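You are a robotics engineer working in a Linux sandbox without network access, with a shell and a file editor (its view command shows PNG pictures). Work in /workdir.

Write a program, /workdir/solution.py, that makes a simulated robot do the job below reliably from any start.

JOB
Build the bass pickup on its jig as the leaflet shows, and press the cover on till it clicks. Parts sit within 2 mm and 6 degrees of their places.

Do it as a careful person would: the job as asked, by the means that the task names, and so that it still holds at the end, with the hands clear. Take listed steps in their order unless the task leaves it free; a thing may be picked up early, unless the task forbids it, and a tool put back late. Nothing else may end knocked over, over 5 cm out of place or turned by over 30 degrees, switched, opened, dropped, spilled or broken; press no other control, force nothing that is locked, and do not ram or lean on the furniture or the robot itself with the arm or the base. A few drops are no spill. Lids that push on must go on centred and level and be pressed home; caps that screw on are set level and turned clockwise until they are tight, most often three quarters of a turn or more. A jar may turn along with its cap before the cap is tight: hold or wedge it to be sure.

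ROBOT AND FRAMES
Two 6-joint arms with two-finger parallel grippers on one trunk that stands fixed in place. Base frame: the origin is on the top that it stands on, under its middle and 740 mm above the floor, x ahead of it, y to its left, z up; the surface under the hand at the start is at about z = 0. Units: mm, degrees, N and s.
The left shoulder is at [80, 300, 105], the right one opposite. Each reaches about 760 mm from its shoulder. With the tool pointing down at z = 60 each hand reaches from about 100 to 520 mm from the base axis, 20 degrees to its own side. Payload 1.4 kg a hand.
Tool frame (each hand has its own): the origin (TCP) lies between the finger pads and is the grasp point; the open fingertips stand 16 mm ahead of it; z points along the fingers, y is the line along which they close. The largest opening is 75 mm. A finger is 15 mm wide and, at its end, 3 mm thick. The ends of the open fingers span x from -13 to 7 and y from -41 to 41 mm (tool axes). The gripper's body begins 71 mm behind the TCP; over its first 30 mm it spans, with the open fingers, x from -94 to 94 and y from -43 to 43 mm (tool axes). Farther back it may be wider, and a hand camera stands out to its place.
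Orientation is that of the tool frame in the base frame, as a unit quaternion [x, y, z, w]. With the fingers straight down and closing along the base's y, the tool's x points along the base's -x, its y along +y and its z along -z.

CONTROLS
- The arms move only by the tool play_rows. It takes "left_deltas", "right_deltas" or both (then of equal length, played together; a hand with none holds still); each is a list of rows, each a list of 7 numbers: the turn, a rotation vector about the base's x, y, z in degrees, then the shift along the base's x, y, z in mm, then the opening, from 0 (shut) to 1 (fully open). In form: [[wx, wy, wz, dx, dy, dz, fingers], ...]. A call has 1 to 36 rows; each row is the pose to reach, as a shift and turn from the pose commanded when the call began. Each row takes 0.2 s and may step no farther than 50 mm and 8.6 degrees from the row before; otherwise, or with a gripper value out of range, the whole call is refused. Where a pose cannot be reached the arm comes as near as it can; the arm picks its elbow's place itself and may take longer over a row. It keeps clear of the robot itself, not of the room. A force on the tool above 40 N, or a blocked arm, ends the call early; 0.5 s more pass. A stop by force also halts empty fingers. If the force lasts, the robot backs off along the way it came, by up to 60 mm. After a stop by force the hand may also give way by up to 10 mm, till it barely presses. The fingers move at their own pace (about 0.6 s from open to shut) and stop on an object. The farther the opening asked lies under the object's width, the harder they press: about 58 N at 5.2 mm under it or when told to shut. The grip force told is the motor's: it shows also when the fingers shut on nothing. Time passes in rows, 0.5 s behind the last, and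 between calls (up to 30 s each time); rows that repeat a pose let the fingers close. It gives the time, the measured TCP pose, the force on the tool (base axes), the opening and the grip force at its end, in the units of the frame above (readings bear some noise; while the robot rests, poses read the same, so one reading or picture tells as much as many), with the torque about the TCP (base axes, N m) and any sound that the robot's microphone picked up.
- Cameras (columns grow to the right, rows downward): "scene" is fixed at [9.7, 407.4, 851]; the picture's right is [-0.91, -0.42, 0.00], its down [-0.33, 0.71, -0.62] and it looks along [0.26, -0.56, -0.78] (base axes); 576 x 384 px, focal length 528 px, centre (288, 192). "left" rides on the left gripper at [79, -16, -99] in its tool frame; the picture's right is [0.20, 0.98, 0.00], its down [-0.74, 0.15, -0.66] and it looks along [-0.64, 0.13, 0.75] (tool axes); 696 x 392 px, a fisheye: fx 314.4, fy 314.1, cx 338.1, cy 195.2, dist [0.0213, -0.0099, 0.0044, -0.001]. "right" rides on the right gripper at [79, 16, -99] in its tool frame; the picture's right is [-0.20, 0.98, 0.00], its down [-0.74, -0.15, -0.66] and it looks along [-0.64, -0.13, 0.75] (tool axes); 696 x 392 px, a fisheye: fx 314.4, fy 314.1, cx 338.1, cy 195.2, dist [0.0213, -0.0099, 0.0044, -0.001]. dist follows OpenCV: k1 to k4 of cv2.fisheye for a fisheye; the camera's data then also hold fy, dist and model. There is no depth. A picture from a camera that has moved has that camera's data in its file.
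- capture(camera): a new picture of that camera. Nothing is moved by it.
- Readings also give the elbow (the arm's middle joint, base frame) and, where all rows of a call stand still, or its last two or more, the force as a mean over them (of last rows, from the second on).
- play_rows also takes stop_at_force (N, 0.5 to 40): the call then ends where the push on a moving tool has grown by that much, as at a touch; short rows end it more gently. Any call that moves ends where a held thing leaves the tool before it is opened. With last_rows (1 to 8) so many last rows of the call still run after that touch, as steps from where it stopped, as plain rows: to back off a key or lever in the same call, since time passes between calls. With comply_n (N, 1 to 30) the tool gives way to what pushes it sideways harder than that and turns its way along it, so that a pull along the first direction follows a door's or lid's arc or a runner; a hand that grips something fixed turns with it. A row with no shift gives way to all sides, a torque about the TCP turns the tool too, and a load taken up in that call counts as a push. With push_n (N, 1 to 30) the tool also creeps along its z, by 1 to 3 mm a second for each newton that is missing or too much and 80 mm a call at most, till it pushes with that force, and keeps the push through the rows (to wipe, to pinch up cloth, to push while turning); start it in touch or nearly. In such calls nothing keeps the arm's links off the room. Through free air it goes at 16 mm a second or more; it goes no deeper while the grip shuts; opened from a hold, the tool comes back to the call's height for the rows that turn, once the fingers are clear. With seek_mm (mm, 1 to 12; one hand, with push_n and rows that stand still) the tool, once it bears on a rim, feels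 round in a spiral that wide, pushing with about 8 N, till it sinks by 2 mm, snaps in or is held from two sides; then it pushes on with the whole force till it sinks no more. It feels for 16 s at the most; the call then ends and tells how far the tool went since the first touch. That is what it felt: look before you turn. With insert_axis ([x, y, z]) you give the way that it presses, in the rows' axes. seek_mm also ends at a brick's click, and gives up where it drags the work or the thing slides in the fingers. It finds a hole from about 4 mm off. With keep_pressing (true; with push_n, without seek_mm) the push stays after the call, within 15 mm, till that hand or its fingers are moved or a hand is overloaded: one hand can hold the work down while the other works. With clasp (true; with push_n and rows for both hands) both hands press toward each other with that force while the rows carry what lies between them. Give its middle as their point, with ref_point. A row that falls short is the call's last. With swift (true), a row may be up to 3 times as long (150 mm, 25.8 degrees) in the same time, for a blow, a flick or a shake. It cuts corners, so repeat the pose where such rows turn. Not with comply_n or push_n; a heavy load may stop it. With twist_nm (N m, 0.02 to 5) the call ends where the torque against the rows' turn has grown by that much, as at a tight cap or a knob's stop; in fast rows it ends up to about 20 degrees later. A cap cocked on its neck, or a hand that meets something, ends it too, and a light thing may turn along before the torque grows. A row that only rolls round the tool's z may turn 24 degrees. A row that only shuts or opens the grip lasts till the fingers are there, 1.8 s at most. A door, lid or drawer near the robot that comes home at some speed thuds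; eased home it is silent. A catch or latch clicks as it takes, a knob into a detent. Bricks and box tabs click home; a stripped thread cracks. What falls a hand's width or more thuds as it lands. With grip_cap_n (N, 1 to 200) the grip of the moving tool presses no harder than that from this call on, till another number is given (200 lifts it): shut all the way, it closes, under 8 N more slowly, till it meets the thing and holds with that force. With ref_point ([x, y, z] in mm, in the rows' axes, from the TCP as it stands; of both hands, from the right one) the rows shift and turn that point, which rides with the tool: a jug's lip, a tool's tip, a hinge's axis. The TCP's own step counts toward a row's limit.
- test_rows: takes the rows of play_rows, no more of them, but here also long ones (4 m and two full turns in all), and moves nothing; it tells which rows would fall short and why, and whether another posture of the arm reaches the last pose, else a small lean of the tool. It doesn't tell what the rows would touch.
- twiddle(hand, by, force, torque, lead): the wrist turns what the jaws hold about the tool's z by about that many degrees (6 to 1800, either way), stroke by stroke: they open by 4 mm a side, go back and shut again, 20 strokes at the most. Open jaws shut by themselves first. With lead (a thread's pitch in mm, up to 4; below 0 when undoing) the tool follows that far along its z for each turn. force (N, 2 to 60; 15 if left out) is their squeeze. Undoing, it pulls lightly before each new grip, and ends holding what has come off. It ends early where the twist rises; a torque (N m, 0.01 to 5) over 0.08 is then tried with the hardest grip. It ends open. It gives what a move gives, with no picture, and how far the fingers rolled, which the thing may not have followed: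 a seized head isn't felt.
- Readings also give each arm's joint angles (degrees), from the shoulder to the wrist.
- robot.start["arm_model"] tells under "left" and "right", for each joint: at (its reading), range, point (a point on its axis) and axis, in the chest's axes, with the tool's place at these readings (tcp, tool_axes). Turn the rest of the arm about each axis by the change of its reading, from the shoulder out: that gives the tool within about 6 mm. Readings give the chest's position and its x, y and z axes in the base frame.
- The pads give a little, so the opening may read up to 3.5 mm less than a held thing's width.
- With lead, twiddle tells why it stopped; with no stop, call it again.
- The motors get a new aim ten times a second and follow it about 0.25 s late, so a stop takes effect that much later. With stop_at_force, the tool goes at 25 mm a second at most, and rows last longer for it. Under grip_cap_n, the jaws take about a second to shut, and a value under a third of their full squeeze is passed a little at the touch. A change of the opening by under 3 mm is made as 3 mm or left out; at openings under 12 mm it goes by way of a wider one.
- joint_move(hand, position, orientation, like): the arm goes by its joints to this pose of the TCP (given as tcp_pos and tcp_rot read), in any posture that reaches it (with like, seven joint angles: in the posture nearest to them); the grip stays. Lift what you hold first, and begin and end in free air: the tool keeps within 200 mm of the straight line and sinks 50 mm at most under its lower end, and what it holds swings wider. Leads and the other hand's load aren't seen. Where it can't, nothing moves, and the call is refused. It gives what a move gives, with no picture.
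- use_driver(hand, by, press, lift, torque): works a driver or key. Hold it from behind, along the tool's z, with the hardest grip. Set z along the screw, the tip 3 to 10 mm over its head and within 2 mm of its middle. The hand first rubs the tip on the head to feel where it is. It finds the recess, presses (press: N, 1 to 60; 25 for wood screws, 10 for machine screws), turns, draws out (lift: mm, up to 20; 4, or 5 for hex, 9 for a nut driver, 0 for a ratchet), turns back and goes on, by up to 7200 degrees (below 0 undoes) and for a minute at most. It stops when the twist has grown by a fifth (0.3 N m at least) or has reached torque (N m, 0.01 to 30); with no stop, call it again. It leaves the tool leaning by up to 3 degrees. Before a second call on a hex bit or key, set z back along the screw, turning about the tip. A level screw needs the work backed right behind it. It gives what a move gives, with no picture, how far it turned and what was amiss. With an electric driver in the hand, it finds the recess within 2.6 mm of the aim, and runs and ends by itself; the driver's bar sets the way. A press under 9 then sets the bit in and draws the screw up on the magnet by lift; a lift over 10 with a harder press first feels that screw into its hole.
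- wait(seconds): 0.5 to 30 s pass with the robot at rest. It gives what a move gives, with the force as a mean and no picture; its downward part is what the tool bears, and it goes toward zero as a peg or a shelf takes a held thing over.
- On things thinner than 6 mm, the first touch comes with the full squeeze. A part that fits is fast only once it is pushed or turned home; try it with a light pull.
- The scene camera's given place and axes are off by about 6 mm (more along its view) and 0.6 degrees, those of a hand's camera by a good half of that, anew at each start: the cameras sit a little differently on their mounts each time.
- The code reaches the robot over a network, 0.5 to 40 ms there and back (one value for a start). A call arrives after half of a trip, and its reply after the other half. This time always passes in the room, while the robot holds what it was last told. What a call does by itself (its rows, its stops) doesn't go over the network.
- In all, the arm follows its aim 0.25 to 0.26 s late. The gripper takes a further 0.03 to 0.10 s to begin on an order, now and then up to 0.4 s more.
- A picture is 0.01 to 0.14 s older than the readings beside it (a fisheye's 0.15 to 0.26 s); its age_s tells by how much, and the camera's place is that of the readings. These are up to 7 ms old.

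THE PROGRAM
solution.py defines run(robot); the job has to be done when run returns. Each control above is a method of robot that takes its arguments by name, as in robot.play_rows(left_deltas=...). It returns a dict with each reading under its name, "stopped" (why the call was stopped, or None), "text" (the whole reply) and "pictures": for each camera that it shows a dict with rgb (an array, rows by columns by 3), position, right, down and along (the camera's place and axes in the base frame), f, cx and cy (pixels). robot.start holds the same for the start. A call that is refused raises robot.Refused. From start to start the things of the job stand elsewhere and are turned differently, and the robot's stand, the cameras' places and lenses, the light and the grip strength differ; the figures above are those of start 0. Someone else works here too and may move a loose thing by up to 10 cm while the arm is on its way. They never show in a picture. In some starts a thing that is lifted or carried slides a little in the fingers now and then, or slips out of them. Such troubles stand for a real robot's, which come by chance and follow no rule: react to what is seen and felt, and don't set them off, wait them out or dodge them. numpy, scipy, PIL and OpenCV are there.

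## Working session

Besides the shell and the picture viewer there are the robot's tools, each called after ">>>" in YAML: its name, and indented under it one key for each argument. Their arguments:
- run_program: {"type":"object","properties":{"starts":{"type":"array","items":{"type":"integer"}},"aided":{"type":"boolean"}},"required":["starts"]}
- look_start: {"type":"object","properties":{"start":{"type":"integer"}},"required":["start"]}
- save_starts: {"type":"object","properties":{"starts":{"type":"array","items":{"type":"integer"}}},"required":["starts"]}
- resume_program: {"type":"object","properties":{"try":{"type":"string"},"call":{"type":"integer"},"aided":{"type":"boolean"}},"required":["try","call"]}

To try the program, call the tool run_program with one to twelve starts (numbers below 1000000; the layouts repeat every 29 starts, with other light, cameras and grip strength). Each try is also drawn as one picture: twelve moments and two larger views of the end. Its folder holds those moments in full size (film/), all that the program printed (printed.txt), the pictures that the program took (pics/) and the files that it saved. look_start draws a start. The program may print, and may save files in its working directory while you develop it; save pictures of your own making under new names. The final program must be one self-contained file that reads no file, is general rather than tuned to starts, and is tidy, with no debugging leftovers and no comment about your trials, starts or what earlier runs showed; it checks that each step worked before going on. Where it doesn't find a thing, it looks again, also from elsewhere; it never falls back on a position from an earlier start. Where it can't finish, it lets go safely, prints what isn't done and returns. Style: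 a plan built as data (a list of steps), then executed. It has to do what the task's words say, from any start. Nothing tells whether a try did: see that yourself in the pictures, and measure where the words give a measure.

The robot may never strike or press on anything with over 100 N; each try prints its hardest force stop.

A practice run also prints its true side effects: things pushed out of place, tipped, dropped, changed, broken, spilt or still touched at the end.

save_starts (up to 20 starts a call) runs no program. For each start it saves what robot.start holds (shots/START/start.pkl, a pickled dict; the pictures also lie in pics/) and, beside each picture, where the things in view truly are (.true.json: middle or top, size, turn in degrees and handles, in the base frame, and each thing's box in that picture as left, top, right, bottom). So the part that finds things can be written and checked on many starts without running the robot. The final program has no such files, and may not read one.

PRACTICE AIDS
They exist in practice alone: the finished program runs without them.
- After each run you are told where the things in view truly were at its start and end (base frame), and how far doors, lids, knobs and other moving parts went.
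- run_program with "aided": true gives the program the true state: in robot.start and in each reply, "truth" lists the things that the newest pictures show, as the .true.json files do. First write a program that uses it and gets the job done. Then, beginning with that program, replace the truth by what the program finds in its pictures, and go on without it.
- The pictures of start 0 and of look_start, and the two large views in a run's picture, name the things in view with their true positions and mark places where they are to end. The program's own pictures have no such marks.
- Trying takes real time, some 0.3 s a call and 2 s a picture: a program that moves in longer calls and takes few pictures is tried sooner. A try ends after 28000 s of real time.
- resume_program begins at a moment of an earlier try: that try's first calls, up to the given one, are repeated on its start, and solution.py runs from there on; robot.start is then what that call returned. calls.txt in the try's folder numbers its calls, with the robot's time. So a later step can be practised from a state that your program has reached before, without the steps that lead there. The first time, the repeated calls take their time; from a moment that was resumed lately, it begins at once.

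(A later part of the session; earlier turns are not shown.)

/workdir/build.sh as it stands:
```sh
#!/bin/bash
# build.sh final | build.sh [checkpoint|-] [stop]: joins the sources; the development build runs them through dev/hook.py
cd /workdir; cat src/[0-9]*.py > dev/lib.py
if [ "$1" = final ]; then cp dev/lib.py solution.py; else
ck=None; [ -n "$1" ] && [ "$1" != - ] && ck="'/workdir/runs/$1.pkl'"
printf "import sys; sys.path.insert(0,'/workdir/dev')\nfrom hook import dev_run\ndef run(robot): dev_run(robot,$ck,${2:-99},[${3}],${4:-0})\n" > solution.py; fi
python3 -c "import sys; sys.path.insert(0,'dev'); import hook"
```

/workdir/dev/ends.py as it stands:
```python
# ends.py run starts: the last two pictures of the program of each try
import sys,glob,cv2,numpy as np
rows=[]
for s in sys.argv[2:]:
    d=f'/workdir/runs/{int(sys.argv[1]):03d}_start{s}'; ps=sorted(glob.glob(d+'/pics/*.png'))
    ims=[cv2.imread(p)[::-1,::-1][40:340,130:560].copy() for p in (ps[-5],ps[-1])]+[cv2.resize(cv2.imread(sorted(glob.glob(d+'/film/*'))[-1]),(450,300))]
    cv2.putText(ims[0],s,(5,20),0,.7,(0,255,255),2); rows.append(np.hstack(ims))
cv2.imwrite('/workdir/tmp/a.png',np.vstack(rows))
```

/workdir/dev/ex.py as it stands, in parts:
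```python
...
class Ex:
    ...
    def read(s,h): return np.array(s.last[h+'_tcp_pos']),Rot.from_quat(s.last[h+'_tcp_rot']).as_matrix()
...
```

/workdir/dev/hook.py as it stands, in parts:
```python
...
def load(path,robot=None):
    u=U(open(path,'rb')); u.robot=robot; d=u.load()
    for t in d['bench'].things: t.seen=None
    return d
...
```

```bash
cd /workdir && sed -n 130,492p src/50_bench.py
```

```text
        wide = cv2.dilate(np.isin(labels, labels[self.depth > 70]).astype(np.uint8), np.ones((7, 7), np.uint8))
        x = self.points[..., 0]
        edge = np.maximum.accumulate(np.where(wide & (self.depth > 0) & (x > beyond), -np.inf, x))
        self.wall = cv2.dilate(x - edge, np.ones((1, 9), np.uint8))

    def wall_room(self, points):
        """How far the points may go on toward the walls, up to 12 mm."""
        behind = [self.wall[tuple(self.cells(points + (ahead, 0, 0)).T)] for ahead in (0, 4, 8, 12)]
        return 4 * np.all(3.5 * np.array(behind) <= np.maximum(points[:, 2], 0), 1).sum() - 4

    def room(self, points):
        """The room between the points and unknown things. The wider such a thing is, the higher it may rise."""
        height = 2 * np.maximum(self.depth[tuple(self.cells(points).T)] - 10, 0)
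        return min((points[:, 2] - height).min() + 1, self.wall_room(points) / 4)

    def open_places(self, radius):
        return self.points[::2, ::2][cv2.distanceTransform(self.bare, cv2.DIST_L2, 5)[::2, ::2] * self.CELL > radius]


def on_plane(rays, eye, z):
    return (eye + rays * (z - eye[2]) / rays[:, 2:])[:, :2]


def box_round(points):
    """The centre and the sides of the smallest rectangle round the points, and the direction of its length."""
    centre, sides, angle = cv2.minAreaRect(points.astype(np.float32))
    return centre, sides, angle + 90 * (sides[1] > sides[0])


class Bench:
    """Keeps track of the things, from the pictures that it is given."""

    def __init__(self, known):
        self.known, self.things, self.ground = known, [], Ground()
        self.mistakes = []    # things that turned out to be something else
        self.lost = []        # the kinds that had to be searched for, and so may have fallen

    def all(self, *kinds):
        return [t for t in self.things if t.kind in kinds]

    def held(self, arm):
        return next((t for t in self.things if t.holder is arm), None)

    def add(self, thing, cov):
        self.known.join(thing, cov)
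        self.things.append(thing)

    def forget(self, thing):
        self.known.leave(thing)
        self.things.remove(thing)

    def dismiss(self, thing):
        self.mistakes.append(thing)
        if thing in self.things:
            self.forget(thing)

    def clearance(self, tool, width, without=None):
        """The room, up to 3 mm, round a hand with its fingers this far open. Room below the hand counts 3 mm more."""
        tool = raised(tool, 3)
        points, solids = apply(tool, hand_points(width)), moved(hand_solids(width), tool)
        room = min(self.ground.room(points), gap(points, ROBOT))
        for thing in self.things:
            near = np.linalg.norm(thing.middle[:2] - tool[:2, 3]) < 170 + thing.shape.size[0] / 2
            if near and not thing.holder and thing is not without:
                room = min(room, gap(points, thing.solids), gap(thing.points, solids))
        return room

    def floor(self, point):
        """The height of the fixed or built things at a place."""
        heights = np.arange(60, 0, -.1)
        column = np.c_[np.tile(point[:2], (len(heights), 1)), heights]
        inside = np.zeros(len(heights), bool)
        for thing in self.things:
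            if thing.kind.fixed or thing.built:
                for s in thing.solids:
                    inside |= (column @ s[:, :3].T <= s[:, 3]).all(1)
        return heights[inside].max(initial=0)

    def floats(self, thing, slack):
        """Whether a fallen thing would be farther than this from all that it could rest on, or sunk in the mat."""
        if not thing.fallen:
            return False
        lowest = thing.points[:, 2].min()
        solids = [s for t in self.things if t is not thing and not t.holder for s in t.solids]
        return lowest < -slack or min(lowest, gap(thing.points, solids)) > slack

    def reinstate(self, thing):
        """A fallen thing that turns out to lie level, on either face, is an ordinary one again."""
        flip = np.eye(4) if tilt(thing.T) < 90 else flat(z=thing.shape.size[2]) @ DOWN
        self.known.change(thing.slot, adjoint(inv(flip)) @ self.known.select(thing.slot), spread(.5, .5))
        thing.T, thing.kind = thing.T @ flip, upright(thing.kind)

    # ---- what handling tells

    def attach(self, thing, arm):
        """The fingers have shut on the thing, which centres it between the pads and turns it square to them."""
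        thing.T, thing.holder = inv(arm.tool) @ thing.T, arm
        self.known.change(thing.slot, self.known.select(thing.slot) - adjoint(inv(thing.T)) @ arm.tool_errors(),
                          thing.play((8, .5, 6), (.25, 4, .25)))
        for _ in range(2):
            across, middle = thing.T[1, :3], UP * thing.shape.size[2] / 2
            axes = np.eye(3)[[2] if thing.kind is POLE and abs(across[2]) < .7 else np.abs(across) < .7]
            rows = np.vstack([np.r_[np.cross(middle, across), across], np.c_[np.cross(axes, across), 0 * axes]])
            self.known.measure(rows @ self.known.select(thing.slot), -np.r_[thing.middle[1], axes @ across],
                               np.diag([.5] + [1 * DEG] * len(axes)) ** 2)

    def carried_errors(self, thing):
        return self.known.select(thing.slot) + adjoint(inv(thing.T)) @ thing.holder.tool_errors()

    def detach(self, thing):
        self.known.change(thing.slot, self.carried_errors(thing), spread(.7, (.5, .5, 1.2)))
        thing.T, thing.holder = thing.holder.tool @ thing.T, None

    def touch(self, thing, base, higher):
        """The held thing bears on the base, which shows that it is so much higher over it than was thought."""
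        self.known.loosen(thing.slot, thing.play((.1, .5, .1), (.7, .05, .7)))
        from_base = adjoint(inv(thing.holder.tool @ thing.T) @ base.T)
        G = self.carried_errors(thing) - from_base @ self.known.select(base.slot)
        self.known.measure(G[5:], [higher], np.eye(1) * .4 ** 2)

    def tie(self, thing, base, place, noise):
        """The thing sits at a place on another."""
        self.known.change(thing.slot, adjoint(inv(place)) @ self.known.select(base.slot), noise)
        thing.T = base.T @ place

    # ---- following known things

    def relative(self, thing, arm):
        """The thing's pose in the arm's camera, and its twist as a linear function of the filter's errors."""
        C = inv(arm.mount if thing.holder else arm.camera) @ thing.T
        camera = arm.mount_errors() + (0 if thing.holder else adjoint(inv(arm.mount)) @ arm.tool_errors())
        return C, self.known.select(thing.slot) - adjoint(inv(C)) @ camera

    def blockers(self, arm, C, shape, but=None):
        """The solids that may hide a shape at C, in the camera's frame."""
        from_tool, from_base = inv(arm.mount), inv(arm.camera)
        solids = moved(hand_solids(arm.width + 1), from_tool)
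        for other in self.things:
            if other is not but and other.holder in (None, arm):
                D = (from_tool if other.holder else from_base) @ other.T
                span = sum(np.linalg.norm(s.size * (.5, .5, 1)) / np.linalg.norm(P[:3, 3])
                           for s, P in ((shape, C), (other.shape, D)))
                if np.linalg.norm(unit(C[:3, 3]) - unit(D[:3, 3])) < 1.2 * span:
                    solids += moved(other.shape.solids, D)
        return solids

    def calibrate(self, arm, view):
        """Finds where the camera sits on the hand from the outline of the open fingers."""
        C = inv(arm.mount)
        G = -adjoint(inv(C)) @ arm.mount_errors()
        cov = self.known.of(G) + spread(.2, .15)
        fit = Fit(view, fingers_shape(arm.width), C).run(cov)
        if fit.share > .6:
            self.known.learn(G, cov, twist_of(inv(C) @ fit.C), fit.information)
        return fit.share > .6

    def track(self, thing, arm, view):
        """Looks for a thing where it is expected. Gives True if it is there, False if not, None if it can't tell."""
        C, G = self.relative(thing, arm)
        distance, cov = np.linalg.norm(C[:3, 3]), self.known.of(G) + FIT_ERROR
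        sure = np.sqrt(np.trace(cov[3:, 3:])) < (9 if thing.kind is POLE else 14)
        if C[2, 3] < 0 or distance > (380 if thing.kind is POLE else 500) or thing.kind is POLE and not sure:
            return None
        blockers = self.blockers(arm, C, thing.shape, thing)
        fit = Fit(view, thing.shape, C, blockers)
        if len(fit.points) < 12 or fit.exposed < (.4 if thing.loose else .15):
            return None
        slot, noise = thing.slot, thing.play((.1, .3, .1), (.15, .05, .15)) * bool(thing.holder)
        fit.run(cov + noise)
        if fit.share < .85 and not sure:
            fit = Fit(view, thing.shape, C, blockers).scour(cov)
        elif fit.share < .85 and not thing.sits and (thing.kind.fixed or distance < 300):
            where, far = self.surprise(thing, arm, view)
            other = Fit(view, thing.shape, C, blockers).run(cov + G[:, where] @ far @ G[:, where].T)
            if other.share > max(fit.share + .15, .8 if thing.kind.fixed else .7):
                fit, slot, noise = other, where, far
        thing.fit = fit
        least, points = (.8, 40) if not sure else (.45 if thing.lying else .55, 12)
        if fit.share < least or len(fit.points) < points or fit.coloured((MAT,), 0) > .6:
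            return False if sure and fit.exposed > .5 and distance < 380 else None
        self.known.loosen(slot, noise)
        self.known.learn(G, self.known.of(G) + FIT_ERROR, twist_of(inv(C) @ fit.C), fit.information)
        return True

    def plugs(self, thing, arm, view):
        """Whether the picture shows the bright end of this pole piece, and not the dark of an empty hole."""
        C = inv(arm.camera) @ thing.T
        fit = Fit(view, thing.shape, C, self.blockers(arm, C, thing.shape, thing))
        return fit.coloured(POLE.colours + (CREAM,), 0, brightness=.1) > .6

    def surprise(self, thing, arm, view):
        """What is to blame if a thing isn't quite where it is expected: a slot of the filter, and its added doubt."""
        if thing.kind.fixed and not any(t.seen and t.kind.fixed and t.fit.view is view for t in self.things):
            return arm.slot[arm.HERE], spread(.6, 4)
        lean, rise = (8, 4) if thing.fallen else (.5, .3)
        return thing.slot, thing.slide() if thing.holder else thing.play((lean, lean, 5), (4, 4, rise))

    def review(self, arm, view):
        """Updates the things in the picture, and forgets those that aren't there or are listed twice."""
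        def order(thing):
            return thing.holder is not arm, KINDS.index(thing.kind), np.linalg.norm(thing.middle - arm.tool[:3, 3])
        for thing in sorted((t for t in self.things if t.holder in (None, arm)), key=order):
            if thing.built and thing.kind is POLE:
                continue
            thing.seen = self.track(thing, arm, view)
            if thing.seen:
                thing.hits, thing.misses = thing.hits + 1, 0
            thing.misses += thing.seen is False
            if thing.holder or thing.built:
                continue
            gone = thing.seen is False and thing.loose and thing.fit.coloured((MAT,), 0) > .6
            twice = any(t is not thing and t.loose and t.hits >= thing.hits and
                        np.linalg.norm(t.middle - thing.middle) < 7 for t in self.all(thing.kind))
            missed = thing.misses >= (min(thing.hits, 4) if thing.loose else thing.hits)
            if gone or twice or missed or thing.hits > 1 and self.floats(thing, 7):
                self.forget(thing)
            elif thing.fallen and thing.hits > 1 and abs(thing.T[2, 2]) > np.cos(5 * DEG):
                self.reinstate(thing)

    # ---- finding new things

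    def unexplained(self, arm, view):
        """The colours of the picture, with the known things painted over where they show their own."""
        colours = view.colours.copy()
        for thing in (t for t in self.things if not t.holder):
            ahead, inside = apply(inv(arm.camera), thing.points), np.zeros_like(colours)
            if ahead[:, 2].min() > 0:
                cv2.fillConvexPoly(inside, cv2.convexHull(view.pixels(ahead).round().astype(np.int32)), 1)
                own = (thing.kind.fallen or thing.kind).colours
                own = np.isin(colours, own + BROWN + (STEEL,) * (BLACK in own))
                colours[own & (cv2.dilate(inside, np.ones((5, 5), np.uint8)) > 0)] = MAT
        return colours

    def patches(self, arm, view, colours, trimmed=False):
        """The rays, in the base frame, of each patch of these colours that no known thing accounts for."""
        camera, mask = arm.camera, np.isin(self.unexplained(arm, view) if trimmed else view.colours, colours)
        kernel = np.ones((4, 4) if STEEL in colours else (1, 1), np.uint8)
        mask = cv2.morphologyEx(mask.astype(np.uint8), cv2.MORPH_OPEN, kernel)
        count, labels, stats, _ = cv2.connectedComponentsWithStats(mask)
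        taken = [s for t in self.things if not t.holder and set(t.kind.colours) & set(colours) for s in t.solids[:2]]
        hand = moved(hand_solids(arm.width) + [s for t in self.things if t.holder is arm for s in t.solids], arm.tool)
        for label in range(1, count):
            u, v, w, h, area = stats[label]
            if area < 25:
                continue
            uv = np.argwhere(labels[v:v + h, u:u + w] == label)[::1 + area // 500, ::-1] + (u, v)
            rays = view.rays(uv) @ camera[:3, :3].T
            rays = rays[view.inside(uv) & (rays[:, 2] < -.25)]
            ground = camera[:3, 3] - rays * camera[2, 3] / rays[:, 2:]
            free = ~hidden(ground, camera[:3, 3], hand, 2.5)
            if free.sum() >= 20 and (trimmed or hidden(ground[free], camera[:3, 3], taken, 2).mean() < .6):
                yield rays[free]

    def guesses(self, kind, rays, eye):
        """Poses in which a thing of this kind would make such a patch, each with its doubt in tilt and height."""
        length, width, height = kind.shape.size
        mid = {COIL: height, BAR: 14, PLATE: 6, JIG: 7}.get(kind, height / 2)
        centre, sides, angle = box_round(on_plane(rays, eye, mid))
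        slant = np.linalg.norm(centre - eye[:2]) / eye[2]
        smear = 12 + slant * (20 if kind in (PLATE, STAND) else height)
        if np.linalg.norm(np.r_[centre, 0] - eye) > (380 if kind is POLE else 480):
            return
        if kind is POLE:
            if 7 < max(sides) < 22 + smear and 4 < min(sides) < 26:
                angle += 180 * (apply(inv(flat(*centre, 0, angle)), eye)[0] < 0)
                levels = {self.floor(on_plane(rays, eye, level + mid).mean(0)) for level in (0, 9, 17)}
                z, rise = np.mean(list(levels)), .1 if levels == {0} else 1 + 1.5 * len(levels)
                yield flat(*on_plane(rays, eye, z + mid).mean(0), z), .05, rise
                for along in (0, 3.5, 7):
                    yield flat(*on_plane(rays, eye, z + .8 * width).mean(0), z, angle) @ flat(along) @ LYING, .05, rise
        elif .75 * length < max(sides) < 1.1 * length + smear and .6 * width < min(sides) < 1.1 * width + smear:
            if kind is PLATE:
                yield flat(*centre, 4, angle), 7, 6
            elif kind is BAR:
                yield flat(*centre, 9, angle), 1.5, 6
            else:
                z = 0 if kind.fixed else max(self.floor(p) for p in cv2.boxPoints((centre, (length, width), angle)))
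                for turn in (0, 90, 180, 270) if kind is STAND else (0,):
                    yield flat(*centre, z / 2, angle + turn), *((6, 6) if z else (.05, .1))

    def tumbles(self, kind, rays, eye):
        """Like guesses, for a part that has fallen and may lean on something."""
        length, width, height = kind.shape.size
        points = on_plane(rays, eye, 18)
        _, sides, _ = box_round(points)
        if not (.7 * length < max(sides) < 1.7 * length and 4 < min(sides) < width + height + 22):
            return
        floors = {0, *map(self.floor, points[::len(points) // 12])}
        rolls = (0, -40, 40, -80, 80) if kind.shape.two_faced else (0, -18, 18)
        leaning = itertools.product(np.arange(0, max(floors) + 3, 10), rolls, (0, -17, 17), [(9, 6)])
        level = itertools.product(floors, (0, 90) if kind.shape.two_faced else [0], [0], [(.5, .7)])
        for floor, roll, pitch, doubts in itertools.chain(level, leaning):
            T = flat(z=floor) @ resting(kind.shape, rot((0, pitch * DEG, 0)) @ rot((roll * DEG, 0, 0)))
            centre, _, angle = box_round(on_plane(rays, eye, Thing(kind, T).middle[2]))
            if np.linalg.norm(np.r_[centre, 0] - eye) < 330:
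                yield flat(*centre, 0, angle) @ T, *doubts

    def attempt(self, kind, T, lean, rise, arm, view):
        """Fits a guess. Gives the fit and the guess's covariance."""
        prior = Thing(kind, T).play((lean, lean, 30), (40, 40, rise))
        C = inv(arm.camera) @ T
        G = adjoint(inv(C)) @ (arm.mount_errors() + adjoint(inv(arm.mount)) @ arm.tool_errors())
        ray, off = unit(inv(C)[:3, 3]), 1.5 + kind.shape.size[0] / 35
        patch = block_diag(np.outer(T[2, :3], T[2, :3]) / ((6 if kind is POLE else 4) * DEG) ** 2,
                           (np.eye(3) - np.outer(ray, ray)) / off ** 2)
        cov = self.known.of(G) + prior + FIT_ERROR
        fit = Fit(view, kind.shape, C, self.blockers(arm, C, kind.shape))
        fit.search(np.linalg.inv(np.linalg.inv(cov) + patch))
        fit.refine(C, cov, (4, 3, 2, 1.5, 1.5))
        return fit, prior

    def merit(self, kind, fit, patch, lying):
        """Above zero if the edges fit and the thing has its colour, fills the patch and stands free."""
        least = .5 if lying and kind in self.lost else .8 if kind.shape.two_faced else .7
        if fit.share < least or fit.exposed < (.6 if kind is POLE else .45) or fit.coloured(kind.colours, .5) < .5:
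            return 0
        if lying:
            axis = fit.view.colour_at(fit.view.pixels(apply(fit.C, np.outer(np.linspace(2, 20, 10), UP))))
            if np.mean(np.isin(axis, (STEEL, GLARE)) + .6 * (axis == SLATE)) < .75:
                return 0
        uv, normals, _ = fit.image()
        outside = uv + 6 * normals
        outside = outside[~fit.covers(fit.view.rays(outside))]
        known = hidden(900 * fit.view.rays(outside), np.zeros(3), fit.blockers, -1)
        filled = fit.covers(patch).mean()
        ground = np.isin(fit.view.colour_at(outside), (MAT,) if kind.fixed or kind is POLE else (MAT, WALNUT))
        free = (known | ground).sum() > (.8 if lying else .55) * len(outside)
        return fit.share + filled if free and filled > .7 else 0

    def discover(self, arm, view):
        """Adds the missing things that the picture shows."""
        for kind in self.lost:
            if kind is not POLE and len(self.all(kind, kind.fallen)) < kind.count:
                kind = kind.fallen or kind
                self.detect(kind, self.patches(arm, view, kind.colours, trimmed=True), self.tumbles, arm, view)
        for kind in KINDS:
            if len(self.all(kind)) < kind.count:
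                self.detect(kind, self.patches(arm, view, kind.colours), self.guesses, arm, view)

    def detect(self, kind, patches, guesses, arm, view):
        for rays in list(patches):
            best = 0, None
            for T, lean, rise in guesses(kind, rays, arm.camera[:3, 3]):
                fit, prior = self.attempt(kind, T, lean, rise, arm, view)
                merit = self.merit(kind, fit, rays @ arm.camera[:3, :3], kind is POLE and tilt(T) > 45) - lean / 100
                if merit > best[0] and not self.floats(Thing(kind, arm.camera @ fit.C), 10):
                    best = merit, (fit, T, prior)
            if best[1] and not (kind.fixed and self.all(kind)):
                self.admit(kind, *best[1], arm)

    def admit(self, kind, fit, guess, prior, arm):
        middle = Thing(kind, arm.camera @ fit.C).middle
        solids = ROBOT + [t.solids[0] for t in self.things if not t.holder]
        behind_wall = self.ground.wall_room(middle[None] * (1, 1, 0) + 40 * UP) < 0
        if behind_wall or gap(middle[None], solids) < 3 * (kind is POLE):
            return
        if sum(t.kind is kind and np.linalg.norm(t.middle - middle) < 15 for t in self.mistakes) > 1:
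            return
        thing = Thing(kind, guess)
        self.add(thing, prior)
        C, G = self.relative(thing, arm)
        self.known.learn(G, self.known.of(G) + FIT_ERROR, twist_of(inv(C) @ fit.C), fit.information)
        thing.hits, thing.seen, thing.fit = 1, True, fit
```

```bash
cd /workdir && python3 - <<'E'
import glob,re,pickle,numpy as np
n=0;seen=set()
for d in sorted(glob.glob('runs/0[23]*_start*/dev.txt')):
    L=open(d).read().split('\n'); s=d.split('_start')[1].split('/')[0]
    n+=1; seen.add(s); last=''; put=''
    for i,l in enumerate(L):
        if ' TAKE ' in l: last=l; put=''
        if ' PUT ' in l: put=l
        if 'PRINT' in l and ('left the tool' in l or 'slipped' in l):
            k=int(l.split()[0])
            try:
                log=pickle.load(open(d[:-7]+'log.pkl','rb')); side='left' if ' left ' in last else 'right'
                r=log[k-1][2]; pos=np.round(r[side+'_tcp_pos']); jig=[x for x in L if 'jig' in x and 'look' not in x][:1]
            except Exception as e: pos='?'
            print(d[5:17],k,last.split('TAKE')[1][:36],'|',put.split('PUT')[-1][-14:],'| at',pos)
print(n,len(seen))
E
```

```text
020_start12/ 91  bar [355. 491.  19.] t0 left r352 g |  on base plate | at [330. 332.  67.]
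020_start21/ 92  base plate [427. 414.   1.] t0 left | e plate on jig | at [387. 350.  67.]
021_start24/ 177  base plate [304.  62.  23.] t5 left | e plate on jig | at [330. -41.  42.]
021_start26/ 266  coil [207. -47.   6.] t0 left r377  |  on base plate | at [310. 156.  74.]
021_start26/ 359  coil [245. 106.   6.] t0 left r268  |  on base plate | at [288. 132.  82.]
021_start3/d 405  coil [362. -62.  11.] t7 left r471  |  | at [358. -51.  47.]
021_start7/d 173  base plate [274. -22.  14.] t28 lef |  | at [237.   4.  44.]
022_start12/ 50  base plate [248. 473.  15.] t17 lef | e plate on jig | at [301. 352.  67.]
024_start12/ 193  bar [195. 567.   6.] t2 left r299 g |  on base plate | at [312. 306.  68.]
025_start12/ 180  bar [195. 567.   4.] t0 left r300 g |  | at ?
029_start24/ 204  coil [457. -13.   6.] t0 right r490 |  on base plate | at [367. -34.  77.]
029_start24/ 609  cover [161.  15.  11.] t0 right r33 |  on base plate | at [217.  -6.  97.]
032_start134 167  base plate [164.  57.   1.] t1 left |  | at [172.  58.  43.]
033_start125 263  coil [452. -28.   6.] t0 left r512  |  | at [453. -28.  45.]
033_start128 56  base plate [250. 477.  14.] t17 lef |  | at [256. 461.  51.]
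033_start134 126  bar [345. 138.   8.] t0 left r328 g | on [220.  32.] | at [259.  77.  72.]
033_start134 155  fallen bar [311.  78.   8.] t7 righ | on [220.  32.] | at [233.  55.  72.]
034_start140 133  base plate [277. 225.   4.] t3 left | e plate on jig | at [307.  67.  80.]
035_start149 765  cover [435.  60.  11.] t0 left r446 |  on base plate | at [429.  49. 104.]
035_start150 243  coil [103. -65.   6.] t0 left r367  |  on base plate | at [280.  16.  85.]
99 67
```

```bash
cd /workdir && python3 - <<'E'
import gzip,pickle,numpy as np,glob
d='runs/035_start152'
for f in sorted(glob.glob(d+'/s[0-9]*.pkl'),key=lambda f:int(f.split('/s')[-1][:-4])):
    n=int(f.split('/s')[-1][:-4])
    if n<285: continue
    t=pickle.load(gzip.open(f))['truth'] or []
    P=[(np.round(x['centre']).astype(int).tolist(),round(x['tilt'])) for x in t if 'pole' in x['name'] and (abs(x['centre'][2]-34)>1.5) and (x['tilt']>10 and x['tilt']<170 or x['centre'][2]>12)]
    if P and (n<330 or 480<n<520 or n>720): print(n,P)
E
awk '$1>=288 && $1<=310 || $1>=484 && $1<=508' runs/035_start152/dev.txt | cut -c1-150; python3 dev/ends.py 035 152
```

```text
293 [([332, -136, 46], 89)]
296 [([332, -136, 46], 89)]
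299 [([332, -136, 46], 89)]
302 [([332, -136, 46], 89)]
305 [([332, -136, 46], 89)]
308 [([332, -136, 46], 89)]
311 [([332, -136, 46], 89)]
312 [([332, -136, 46], 89)]
315 [([332, -136, 46], 89)]
316 [([332, -136, 46], 89)]
320 [([332, -136, 46], 89)]
483 [([333, -134, 46], 70)]
489 [([333, -134, 46], 70)]
492 [([333, -134, 46], 70)]
495 [([333, -134, 46], 70)]
496 [([333, -134, 46], 70)]
499 [([333, -134, 46], 70)]
500 [([333, -134, 46], 70)]
504 [([333, -134, 46], 70)]
511 [([333, -134, 46], 70)]
514 [([399, -143, 31], 0), ([333, -134, 46], 70)]
517 [([344, -177, 73], 1), ([333, -134, 46], 70)]
288 PUT pole piece on coil
290 DROP pole piece 6 8
290 PRINT Trying again: dropped on purpose.
290 RECOVER t348.3
293   look r 0.3s co98 ba86 st97 co100 po96 ji90 co89 po96 ra100 po96
296   look r 0.3s ba90 st96 co99 po98 ji92 co92 po96 po98
299   look r 0.3s co100 ba85 st95 co100 po96 ji90 co95 po96 ra100 po93
302   look r 0.3s co99 ba91 st98 co100 ji91 co96 po96 po98 po98 ra100 po96 -pole@326,-487,11
305   look r 0.3s co99 ba87 st98 co99 ji91 co97 po89 po98 ra100
308   look r 0.4s ba98 st100 co100 ji95 co94 po98 po100 po87 po96
308 LANDED pole piece [([313.0, -122.0, 34.0], 175.0, 0)] found [([442.0, -165.0, 11.0], 0), ([252.0, -72.0, 11.0], 0)]
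484 PUT pole piece on coil
486 DROP pole piece 6 9
486 PRINT Trying again: dropped on purpose.
486 RECOVER t552.5
489   look r 0.6s co99 ba97 st95 co100 ji91 co100 po93 ra100 po72 po100 +pole@403,-146,11
492   look r 1.7s ba62 st99 co98 po100 ji93 co98 po91
492 LANDED pole piece [([313.0, -179.0, 34.0], 152.0, 0)] found [([403.0, -146.0, 11.0], 0)]
495   look r 0.5s co99 ba98 st97 co100 ji94 co99 ra100 po73 po100
496   look r 0.5s co99 ba89 st93 co100 ji90 co99 ra100 po45 po96
499   look r 0.5s ba95 st95 co96 ji96 co89 po95
500   look r 0.5s ba92 st95 co95 ji95 co89 po95
502 TAKE pole piece [ 403. -146.   11.] t0 right r376 grip [ 0.  0. 30.] [ 0.  0. 25.] 22.5
504   look r 0.4s co99 st95 po96 ji93 co96 po96
```

```bash
cd /workdir && sed -n 1,330p src/70_builder.py; sed -n 556,600p src/70_builder.py
```

```text
# ---------------------------------------------------------------- choosing how to hold and where to put

class Seat:
    """Where a part is to go: a place on a base thing, or on the mat. It may sit there in any of the twin poses."""

    def __init__(self, kind, base, place, twins=None):
        self.kind, self.base, self.place = kind, base, place
        self.entry, self.rest = (kind.entry, kind.rest) if base else (2, 0)
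        self.twins = twins or [flat(yaw=yaw) for yaw in range(0, 360, 20 if kind is POLE else 180)]

    def at(self, height=0., aside=(0, 0)):
        return (self.base.T if self.base else np.eye(4)) @ self.place @ flat(*aside, height)


@dataclass
class Grasp:
    hand: Hand
    grip: np.ndarray    # the tool's pose in the thing's frame
    opening: float
    goal: np.ndarray    # the tool's pose at the seat


def pinch(x, tip, yaw, pitch, roll=0):
    """The tool's pose with the lowest corner of the fingertips at this height. Below zero they pitch off the camera."""
    lean = rot((roll * DEG, 0, 0)) @ rot((0, pitch * DEG, 0))
    return flat(x, 0, tip + 7 * abs(np.sin(pitch * DEG)), yaw) @ pose(lean) @ DOWN @ pose(p=-TIP)


def backed(T, height):
    """The tool's pose T, moved up between the planes of its pads."""
    return pose(p=height * unit(UP - T[2, 1] * T[:3, 1])) @ T


class Planner:
    def __init__(self, bench, hands):
        self.bench, self.hands = bench, hands
        self.setbacks = []    # the tool's poses in grasps that came to nothing

    def nearest_hand(self, point):
        return min(self.hands, key=lambda hand: hand.distance(point))

    def grips(self, thing, hand, seat):
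        """Tool poses in the thing's frame that could hold it, each with a cost and as they are once it hangs square."""
        kind, (_, width, height) = thing.kind, thing.shape.size
        if thing.lying:
            for yaw, pitch, x in itertools.product((0, 180), (-46, -40, 40, 30, 15, 0, -20), (0, -6, 6)):
                yield abs(pitch) / 10 + abs(x), *[inv(LYING) @ pinch(x, .5, yaw, pitch)] * 2
            for yaw, pitch in itertools.product((90, -90), (0, -20, 20, -35)):
                yield 20 + abs(pitch), *[inv(LYING) @ pinch(0, .5, yaw, pitch)] * 2
        elif thing.fallen:
            for side, roll in itertools.product(range(0, 360, 90), (0, -15, 15, -30, 30)):
                frame, square = (pose(rot((a * DEG, 0, 0)), UP * height / 2) for a in (side + roll, side))
                lean, depth = tilt(thing.T @ frame), np.abs(frame[:3, 2]) @ thing.shape.size / 2 - 1.5
                tips = (-depth, 0) if lean < 40 else ()
                for yaw, pitch, x, tip in itertools.product((0, 180), (0, -20, 15), (0, -20, 20), tips):
                    cost = abs(roll) + .7 * lean + abs(pitch) + abs(x) + 10 * (tip == 0)
                    yield cost, frame @ pinch(x, tip, yaw, pitch), square @ pinch(x, tip, yaw, pitch)
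        elif kind is POLE:
            outward = hand.chain.bearing(thing.middle) - heading(thing.T)
            for turn, pitch in itertools.product(range(-100, 101, 20), (0, -10, -20, -30, -38, -45, 15, 30)):
                yield abs(pitch), *[pinch(0, kind.tip, outward + turn, pitch)] * 2
        else:
            shifts = (0,) if kind is BAR and seat.base else (0, -12, 12, -24, 24, -32, 32)
            rolls = [roll for roll in (0, -7, 7, -13, 13) if kind.tip + width * abs(roll) * DEG <= .7 * height]
            for yaw, pitch in itertools.product((90, -90), (0, -10, -20)) if kind is BAR and not seat.base else ():
                yield 20 + abs(pitch), *[pinch(0, kind.tip, yaw, pitch)] * 2
            for yaw, pitch, x, roll in itertools.product((0, 180), (0, -10, -20, -30, 12), shifts, rolls):
                tip = kind.tip + width / 2 * abs(np.sin(roll * DEG))
                yield abs(pitch) + abs(x) + 3 * abs(roll), pinch(x, tip, yaw, pitch, roll), pinch(x, tip, yaw, pitch)

    def twins(self, thing, hand, held, seat, spare):
        """The twin poses in which the hand can set down a part held like this, each with the tool's pose.

        A plan asks for some degrees and a little room to spare, as the part never sits in the fingers quite as planned.
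        """
        options = [(twin, seat.at(seat.rest) @ twin @ inv(held)) for twin in seat.twins]
        for twin, low in sorted(options, key=lambda option: abs(hand.twist(option[1])) + 3 * tilt(option[1] @ DOWN)):
            high = raised(low, seat.entry + 6 - seat.rest)
            if low[2, 2] < -.55 and abs(hand.twist(low)) < 125 and all(hand.reaches(T, spare) for T in (high, low)):
                if self.bench.clearance(low, thing.breadth(held) + 6, thing) > 1 + spare / 4:
                    yield twin, low

    def cost(self, thing, hand, tool):
        """Is infinite for a wrist that is turned too far, and for a grasp like two that came to nothing."""
        alike = sum(np.linalg.norm(twist_of(inv(T) @ tool) * (60, 60, 60, 1, 1, 1)) < 16 for T in self.setbacks)
        if alike > 1 or abs(hand.twist(tool)) > 125:
            return np.inf
        return hand.distance(thing.middle) / 40 + (hand.twist(tool) / 35) ** 2 + 20 * alike

    def grasps(self, thing, seat):
        """The grasps that bring the thing to the seat: the handiest first, and last those with little room."""
        options = [(cost + self.cost(thing, hand, thing.T @ grip), hand, grip, square)
                   for hand in self.hands if max(hand.distance(thing.middle), hand.distance(seat.at()[:3, 3])) < 625
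                   for cost, grip, square in self.grips(thing, hand, seat)]
        narrow = []
        for cost, hand, grip, square in sorted(options, key=lambda option: option[0]):
            tool = thing.T @ grip
            if not (cost < np.inf and hand.reaches(raised(tool, 12)) and hand.reaches(tool)):
                continue
            openings = np.minimum(thing.breadth(inv(grip if thing.fallen else square)) + (13, 7), OPEN)
            room, opening = max((self.bench.clearance(tool, w, thing), w) for w in openings)
            for _, goal in itertools.islice(self.twins(thing, hand, inv(square), seat, 1.5), int(room > .5)):
                if room < 3:
                    narrow.append((room, Grasp(hand, grip, opening, goal)))
                else:
                    yield Grasp(hand, grip, opening, goal)
        yield from (grasp for _, grasp in sorted(narrow, key=lambda option: -option[0]))

    def spots(self, thing, start):
        """Some free seats on the mat that suit both the hand that has to fetch the thing and the one that builds."""
        radius = max(thing.shape.size[0] / 2 + 18, 34)
        hands = [thing.holder or self.nearest_hand(start), self.nearest_hand(self.bench.all(JIG)[0].middle)]
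        places = self.bench.ground.open_places(radius)
        for other in self.bench.things:
            if other is not thing and not other.holder:
                places = places[cdist(places[:, :2], other.points[::3, :2]).min(1) > radius]
        reach = cdist(places, [hand.chain.foot for hand in hands])
        way, cramped = np.linalg.norm((places - start)[:, :2], axis=1), 220 - np.linalg.norm(places, axis=1)
        cost = np.abs(reach - 300).max(1) + .2 * way + 100 * (way < 30) + 2 * np.maximum(cramped, 0)
        for _ in range(4):
            if np.isfinite(cost).any():
                place = places[cost.argmin()]
                cost[np.linalg.norm(places - place, axis=1) < 45] = np.inf
                yield flat(*place, np.mean([hand.chain.bearing(place) for hand in hands]))

    def resting_places(self, thing, start):
        """Seats on the mat for a thing that is now at the start; a pole piece stands there if it can.

        Where the hand can't turn a thing upright, it lets go of it at a lean from which it rights itself.
        """
        spots = list(self.spots(thing, start))
        if thing.fallen:
            steepest = np.arctan2(*thing.shape.size[1:]) - 13 * DEG
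            turns = itertools.product((0, np.pi), (0, np.pi), (0, -steepest, steepest))
            twins = [resting(thing.shape, rot(UP * yaw) @ rot((face + roll, 0, 0))) for yaw, face, roll in turns]
            return [Seat(thing.kind, None, spot, twins) for spot in spots]
        if thing.kind is not POLE:
            return [Seat(thing.kind, None, spot) for spot in spots]
        turns = itertools.product(range(0, 360, 20), (-10, 10) if thing.lying else (0,), (np.eye(4), UPENDED))
        standing = [flat(yaw=yaw) @ pose(rot((0, lean * DEG, 0))) @ end for yaw, lean, end in turns]
        lying = [flat(yaw=yaw) @ LYING for yaw in (0, 180)]
        return [Seat(POLE, None, spot, twins) for twins in (standing, lying) for spot in spots]


# ---------------------------------------------------------------- doing the job

# Where to look from: the distance and outward bearing from the arm's foot, the fingers' pitch and the wrist's turn.
VIEWS = [(170, bearing, 20, 0) for bearing in (-10, -45, -78)] + \
        [(330, bearing, 0, 0) for bearing in (-75, -50, -25, 0, 25, 50)] + [(170, 70, 20, 0), (170, 30, 20, 0)]
MORE_VIEWS = [(250, bearing, 18, 0) for bearing in range(-80, 61, 28)] + \
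             list(itertools.product((200, 400), range(-60, 41, 33), [0], (-75, 75)))
PARKED = (190, 50, 0, 0)
HIGH = 122    # the tool's height for passing over unknown things
ATTEMPTS = 12


class Builder:
    def __init__(self, robot):
        self.robot, self.bench, self.hands = robot, Bench(Filter()), []
        for side in ("left", "right"):
            self.hands.append(Hand(robot, side, self.bench, self.hands))
        self.planner = Planner(self.bench, self.hands)
        self.work = {}                    # the jig and the parts built so far, by name
        self.begun = set()                # the names of the parts that have been gone for
        self.clue = np.zeros(3)           # where something was last taken or lost
        self.slipped_near_work = False    # whether a pole piece has, and so may have dropped into a hole

    # ---- looking

    def look(self, hand):
        view = View(self.robot.capture(camera=hand.side)["pictures"][hand.side])
        hand.mounts.append(inv(hand.read) @ view.given)
        if hand.calibrations < 2 and hand.width > OPEN - 5:
            hand.calibrations += self.bench.calibrate(hand, view)
        self.bench.review(hand, view)
        self.bench.discover(hand, view)
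        if len(hand.mounts) > 2:
            self.bench.ground.note(view, hand.camera, [t for t in self.bench.things if t.hits > 1 and not t.holder])
        return view

    def viewpoint(self, hand, radius, bearing, pitch, turn):
        foot = hand.chain.foot
        return hand.within_reach(flat(*foot, bearing * np.sign(foot[1])) @ pinch(radius, HIGH - TIP[2], turn, pitch))

    def look_from(self, hand, T, height=HIGH):
        hand.opening = OPEN
        hand.travel(T, HIGH if hand.parked else height)
        hand.parked = False
        self.look(hand)

    def is_free(self, hand, T):
        """Whether the open hand can go to T without meeting anything."""
        if self.bench.clearance(T, OPEN) < 3 or not hand.reaches(T):
            return False
        self.park(but=hand)
        return hand.gets_to(T)

    def overlook(self, hand, place, side=0):
        """Looks at a place from above, if the hand gets there: from a side that shows it and hasn't misled before."""
        over = flat(*place[:2], 0, hand.chain.bearing(place))
        side += sum(np.linalg.norm(t.middle - place) < 15 for t in self.bench.mistakes)
        views = itertools.product((10, 50, -30), np.roll((0, -45, 45, -90, 90), side), (0, -20))
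        poses = [over @ flat(yaw=turn) @ pinch(-back, 75, 0, pitch) for back, turn, pitch in views]
        solids = [s for t in self.bench.things if not t.holder and gap(place[None], t.solids) > 2 for s in t.solids]
        for T in sorted(poses, key=lambda T: hidden(place[None], (T @ hand.mount)[:3, 3], solids, 4)[0]):
            T = hand.within_reach(T)
            if self.is_free(hand, T):
                return self.look_from(hand, T, self.cruise(hand))

    def park(self, but=None):
        for hand in self.hands:
            if hand is not but and not hand.parked:
                hand.opening = OPEN
                hand.travel(self.viewpoint(hand, *PARKED), HIGH)
                hand.parked = True

    def found(self, kind, besides):
        """The things of a kind that have been seen twice and aren't built in. Without one, takes second looks."""
        for _ in range(kind.count + 1):
            things = [t for t in self.bench.all(kind, kind.fallen) if not t.built and t not in besides]
            if not things or max(t.hits for t in things) > 1:
                return [t for t in things if t.hits > 1]
            self.overlook(self.planner.nearest_hand(things[0].middle), things[0].middle, side=1)
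            if things[0].hits < 2:
                self.bench.dismiss(things[0])
        return []

    def look_round(self, wide):
        """Takes one look after another, first at the clue from several sides."""
        def remoteness(option):
            return np.linalg.norm((apply(option[1], (-50, 0, 0)) - self.clue)[:2]) + 100 * option[0].parked
        for side in (0, 3, 4) if self.clue.any() else ():
            yield self.overlook(self.planner.nearest_hand(self.clue), self.clue, side)
        views = [(hand, self.viewpoint(hand, *view)) for hand in self.hands for view in MORE_VIEWS + VIEWS]
        for hand, T in sorted(views, key=remoteness)[:None if wide else 3]:
            if self.is_free(hand, T):
                yield self.look_from(hand, T)

    def search(self, kind, besides=(), wide=True):
        """Looks round till it has found things of a kind."""
        if things := self.found(kind, besides):
            return things
        if kind not in self.bench.lost and not kind.fixed:
            self.bench.lost.append(kind)
        for _ in self.look_round(wide):
            if things := self.found(kind, besides):
                return things
        if wide:
            raise Failure(f"no {kind.name} is to be seen")
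        return []

    def confirm(self, thing, hand, close):
        """Makes sure that the thing that the hand goes for is there. Close by, the fingers may hide much of it."""
        view = self.look(hand)
        if thing.seen is None and not close:
            hover, opening = hand.tool, hand.opening
            self.overlook(hand, thing.middle, side=1)
            hand.opening, view = opening, None
            hand.travel(hover, self.cruise(hand))
        doubtful = thing.seen is False and thing.fit.share < .4 if close else not thing.seen
        if thing in self.bench.things and doubtful:
            self.bench.forget(thing)
            if view:
                self.bench.discover(hand, view)
        if thing not in self.bench.things:
            if thing.hits < 4:
                self.bench.dismiss(thing)
            raise Mishap(f"the {thing.kind.name} isn't where it was")

    # ---- moving parts

    def cruise(self, hand):
        """The height of the tool at which it and its load pass over the known things."""
        held = self.bench.held(hand)
        tallest = max(t.points[:, 2].max() for t in self.bench.things if not t.holder)
        return max(tallest, 30) + 22 + max(TIP[2], held.points[:, 2].max() if held else 0, held.T[2, 3] if held else 0)

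    def holds(self, thing, hand):
        held = thing.T if thing.holder else inv(hand.tool) @ thing.T
        return hand.width > 2 if thing.fallen else abs(hand.width + 1 - thing.breadth(held)) < 3

    def choose_grasp(self, thing, seat):
        for grasp in itertools.islice(self.planner.grasps(thing, seat), 40):
            self.park(but=grasp.hand)
            if grasp.hand.gets_to(thing.T @ grasp.grip) and grasp.hand.gets_to(grasp.goal):
                return grasp
        return None

    def choose_twin(self, thing, seat):
        twins = self.planner.twins(thing, thing.holder, thing.T, seat, -1.5)
        return next((twin for twin, goal in twins if thing.holder.gets_to(goal)), None)

    def move(self, thing, seat):
        """Takes the thing to the seat. Gives the hand and the twin pose, or None if there is no way to hold it."""
        grasp = self.choose_grasp(thing, seat)
        if not grasp:
            return None
        self.planner.setbacks.append(thing.T @ grasp.grip)
        self.take(thing, grasp)
        twin = self.choose_twin(thing, seat)
        if twin is None:
            raise Mishap(f"the {thing.kind.name} can't be set down as it is held")
        self.put(thing, seat, twin)
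        self.planner.setbacks.pop()
        return grasp.hand, twin

    def take(self, thing, grasp):
        def tool(height=0.):
            return backed(thing.T @ grasp.grip, height)
        hand, self.clue = grasp.hand, thing.middle
        hand.sounds.clear()
        above = thing.points[:, 2].max() - apply(tool(), TIP)[2] + 8
        hand.opening = min(grasp.opening + 25, OPEN)
        hand.travel(hand.within_reach(tool(above + 22)), HIGH if hand.parked else self.cruise(hand))
        hand.parked = False
        self.confirm(thing, hand, close=False)
        hand.opening = grasp.opening
        hand.settle(hand.within_reach(tool(above)), 1.5, 5, pace=10)
        hand.settle(hand.within_reach(tool(above - 6)), 1, 3)
        hand.follow([hand.nudge(tool(1))], pace=8)
        hand.settle(tool(), .8, 4)
        self.confirm(thing, hand, close=True)
        if hand.miss(tool()) > 1.5 and not hand.settle(tool(), 2.5, 3):
            raise Mishap(f"the fingers don't get round the {thing.kind.name}")
        if thing.kind is PLATE:
            hand.follow([raised(hand.aim, -3)])
        hand.grip(0, grip_cap_n=thing.kind.force)
        if not self.holds(thing, hand):
        with contextlib.suppress(Failure, *TROUBLES):
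            self.recover()
        for hand in self.hands:
            if thing := self.bench.held(hand):
                with contextlib.suppress(*TROUBLES):
                    height = apply(hand.tool, thing.points)[:, 2].min()
                    hand.follow([raised(hand.aim, -height)], pace=5, stop_at_force=15)
                with contextlib.suppress(*TROUBLES):
                    hand.grip(min(hand.width + 10, OPEN))
        with contextlib.suppress(*TROUBLES):
            self.park()


def make_plan():
    """The steps of the leaflet: what each is for, the Builder's method and its arguments."""
    coils = {"first coil": 15, "second coil": -15}
    poles = itertools.product(coils, (-28.5, -9.5, 9.5, 28.5))
    return [
        ("find the jig and the parts", "survey", ()),
        ("clear the jig", "clear_jig", ()),
        ("set the base plate on the jig's pins", "fit", ("base plate", PLATE, "jig", flat(z=20.2))),
        ("lay the bar between the studs", "fit", ("bar", BAR, "base plate", flat(z=2.3))),
        *((f"set the {name} on its posts", "fit", (name, COIL, "base plate", flat(0, y, 9.1)))
          for name, y in coils.items()),
        *((f"put in pole piece {n}", "fit", (f"pole piece {n}", POLE, coil, flat(x, 0, -6.4)))
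          for n, (coil, x) in enumerate(poles, 1)),
        ("set the cover on", "fit", ("cover", COVER, "base plate", flat(z=2.3))),
        ("press the cover till it clicks", "snap", ("cover",)),
        ("take the hands clear", "retire", ()),
    ]


def run(robot):
    builder, plan = Builder(robot), make_plan()
    for index, (_, action, arguments) in enumerate(plan):
        try:
            builder.carry_out(action, arguments)
        except Failure as failure:
            builder.let_go()
            print(f"Stopped, as {failure}. Not done: {'; '.join(step[0] for step in plan[index:])}.")
            return
    print("The pickup is built and its cover has clicked.")
```

```bash
cd /workdir && sed -n 1,28p src/10_geometry.py; grep -n "#" src/[1-4]*.py src/60*.py | cut -c1-170; ./build.sh final; python3 -m pyflakes solution.py 2>&1 | head; grep -n "open(\|pickle\|truth\|imwrite\|print(" solution.py; wc solution.py
```

```text
"""Builds the bass pickup on its jig: base plate, bar, two coils, eight poles, cover.

The hand cameras find the parts by colour and fit their outlines to the edges in the pictures. One Kalman filter
holds the parts' poses together with the errors of both arms, so that every picture also calibrates the arm that
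took it. Lengths are in mm, poses are 4 x 4 matrices, and a twist is a rotation vector (radians) and a shift.
"""
import contextlib
import itertools
import re
from dataclasses import dataclass

import cv2
import numpy as np
from scipy.linalg import block_diag
from scipy.spatial import ConvexHull
from scipy.spatial.distance import cdist
from scipy.spatial.transform import Rotation

DEG = np.pi / 180
UP = np.array([0., 0., 1.])


# ---------------------------------------------------------------- geometry

def rot(v):
    return cv2.Rodrigues(np.asarray(v, float).reshape(3))[0]


src/10_geometry.py:23:# ---------------------------------------------------------------- geometry
src/10_geometry.py:91:# ---------------------------------------------------------------- convex solids: rows of plane normals and offsets
src/20_shapes.py:3:# ---------------------------------------------------------------- shapes: origin under the middle, x along the length
src/20_shapes.py:5:# What is known of an edge: nothing, or its inside is lighter, darker, redder, yellower or of another hue.
src/20_shapes.py:31:        self.edges = np.zeros((0, 12))    # point, direction, outward direction, kind, facing, weight
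src/20_shapes.py:32:        self.flanks = np.zeros((0, 6))    # of upright cylinders: x, y, z, radius, kind, weight
src/20_shapes.py:185:TIP = 16 * UP    # of the fingers, in the tool frame
src/20_shapes.py:186:# A finger's sections from its tip back: z, the x of its heel and its thickness.
src/30_pictures.py:3:# ---------------------------------------------------------------- pictures
src/30_pictures.py:7:CUES = np.array([(.33, .33, .33), (-.33, -.33, -.33), (1, -1, 0), (0, .68, -1)])    # from LIGHT to YELLOW
src/40_filter.py:3:# ---------------------------------------------------------------- what is known, and how well
src/40_filter.py:110:        self.errors[self.SAG] = np.array([0, .06, .05, .6, .6, 0]) * DEG    # per N m
src/60_hand.py:3:# ---------------------------------------------------------------- moving an arm
src/60_hand.py:13:TROUBLES = (Mishap, ValueError, cv2.error)    # the last two arise from pictures that make no sense
python3.13: No module named pyflakes
1947:                print(f"Trying again: {trouble}.")
1991:            print(f"Stopped, as {failure}. Not done: {'; '.join(step[0] for step in plan[index:])}.")
1993:    print("The pickup is built and its cover has clicked.")
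 1993 12289 98404 solution.py
```

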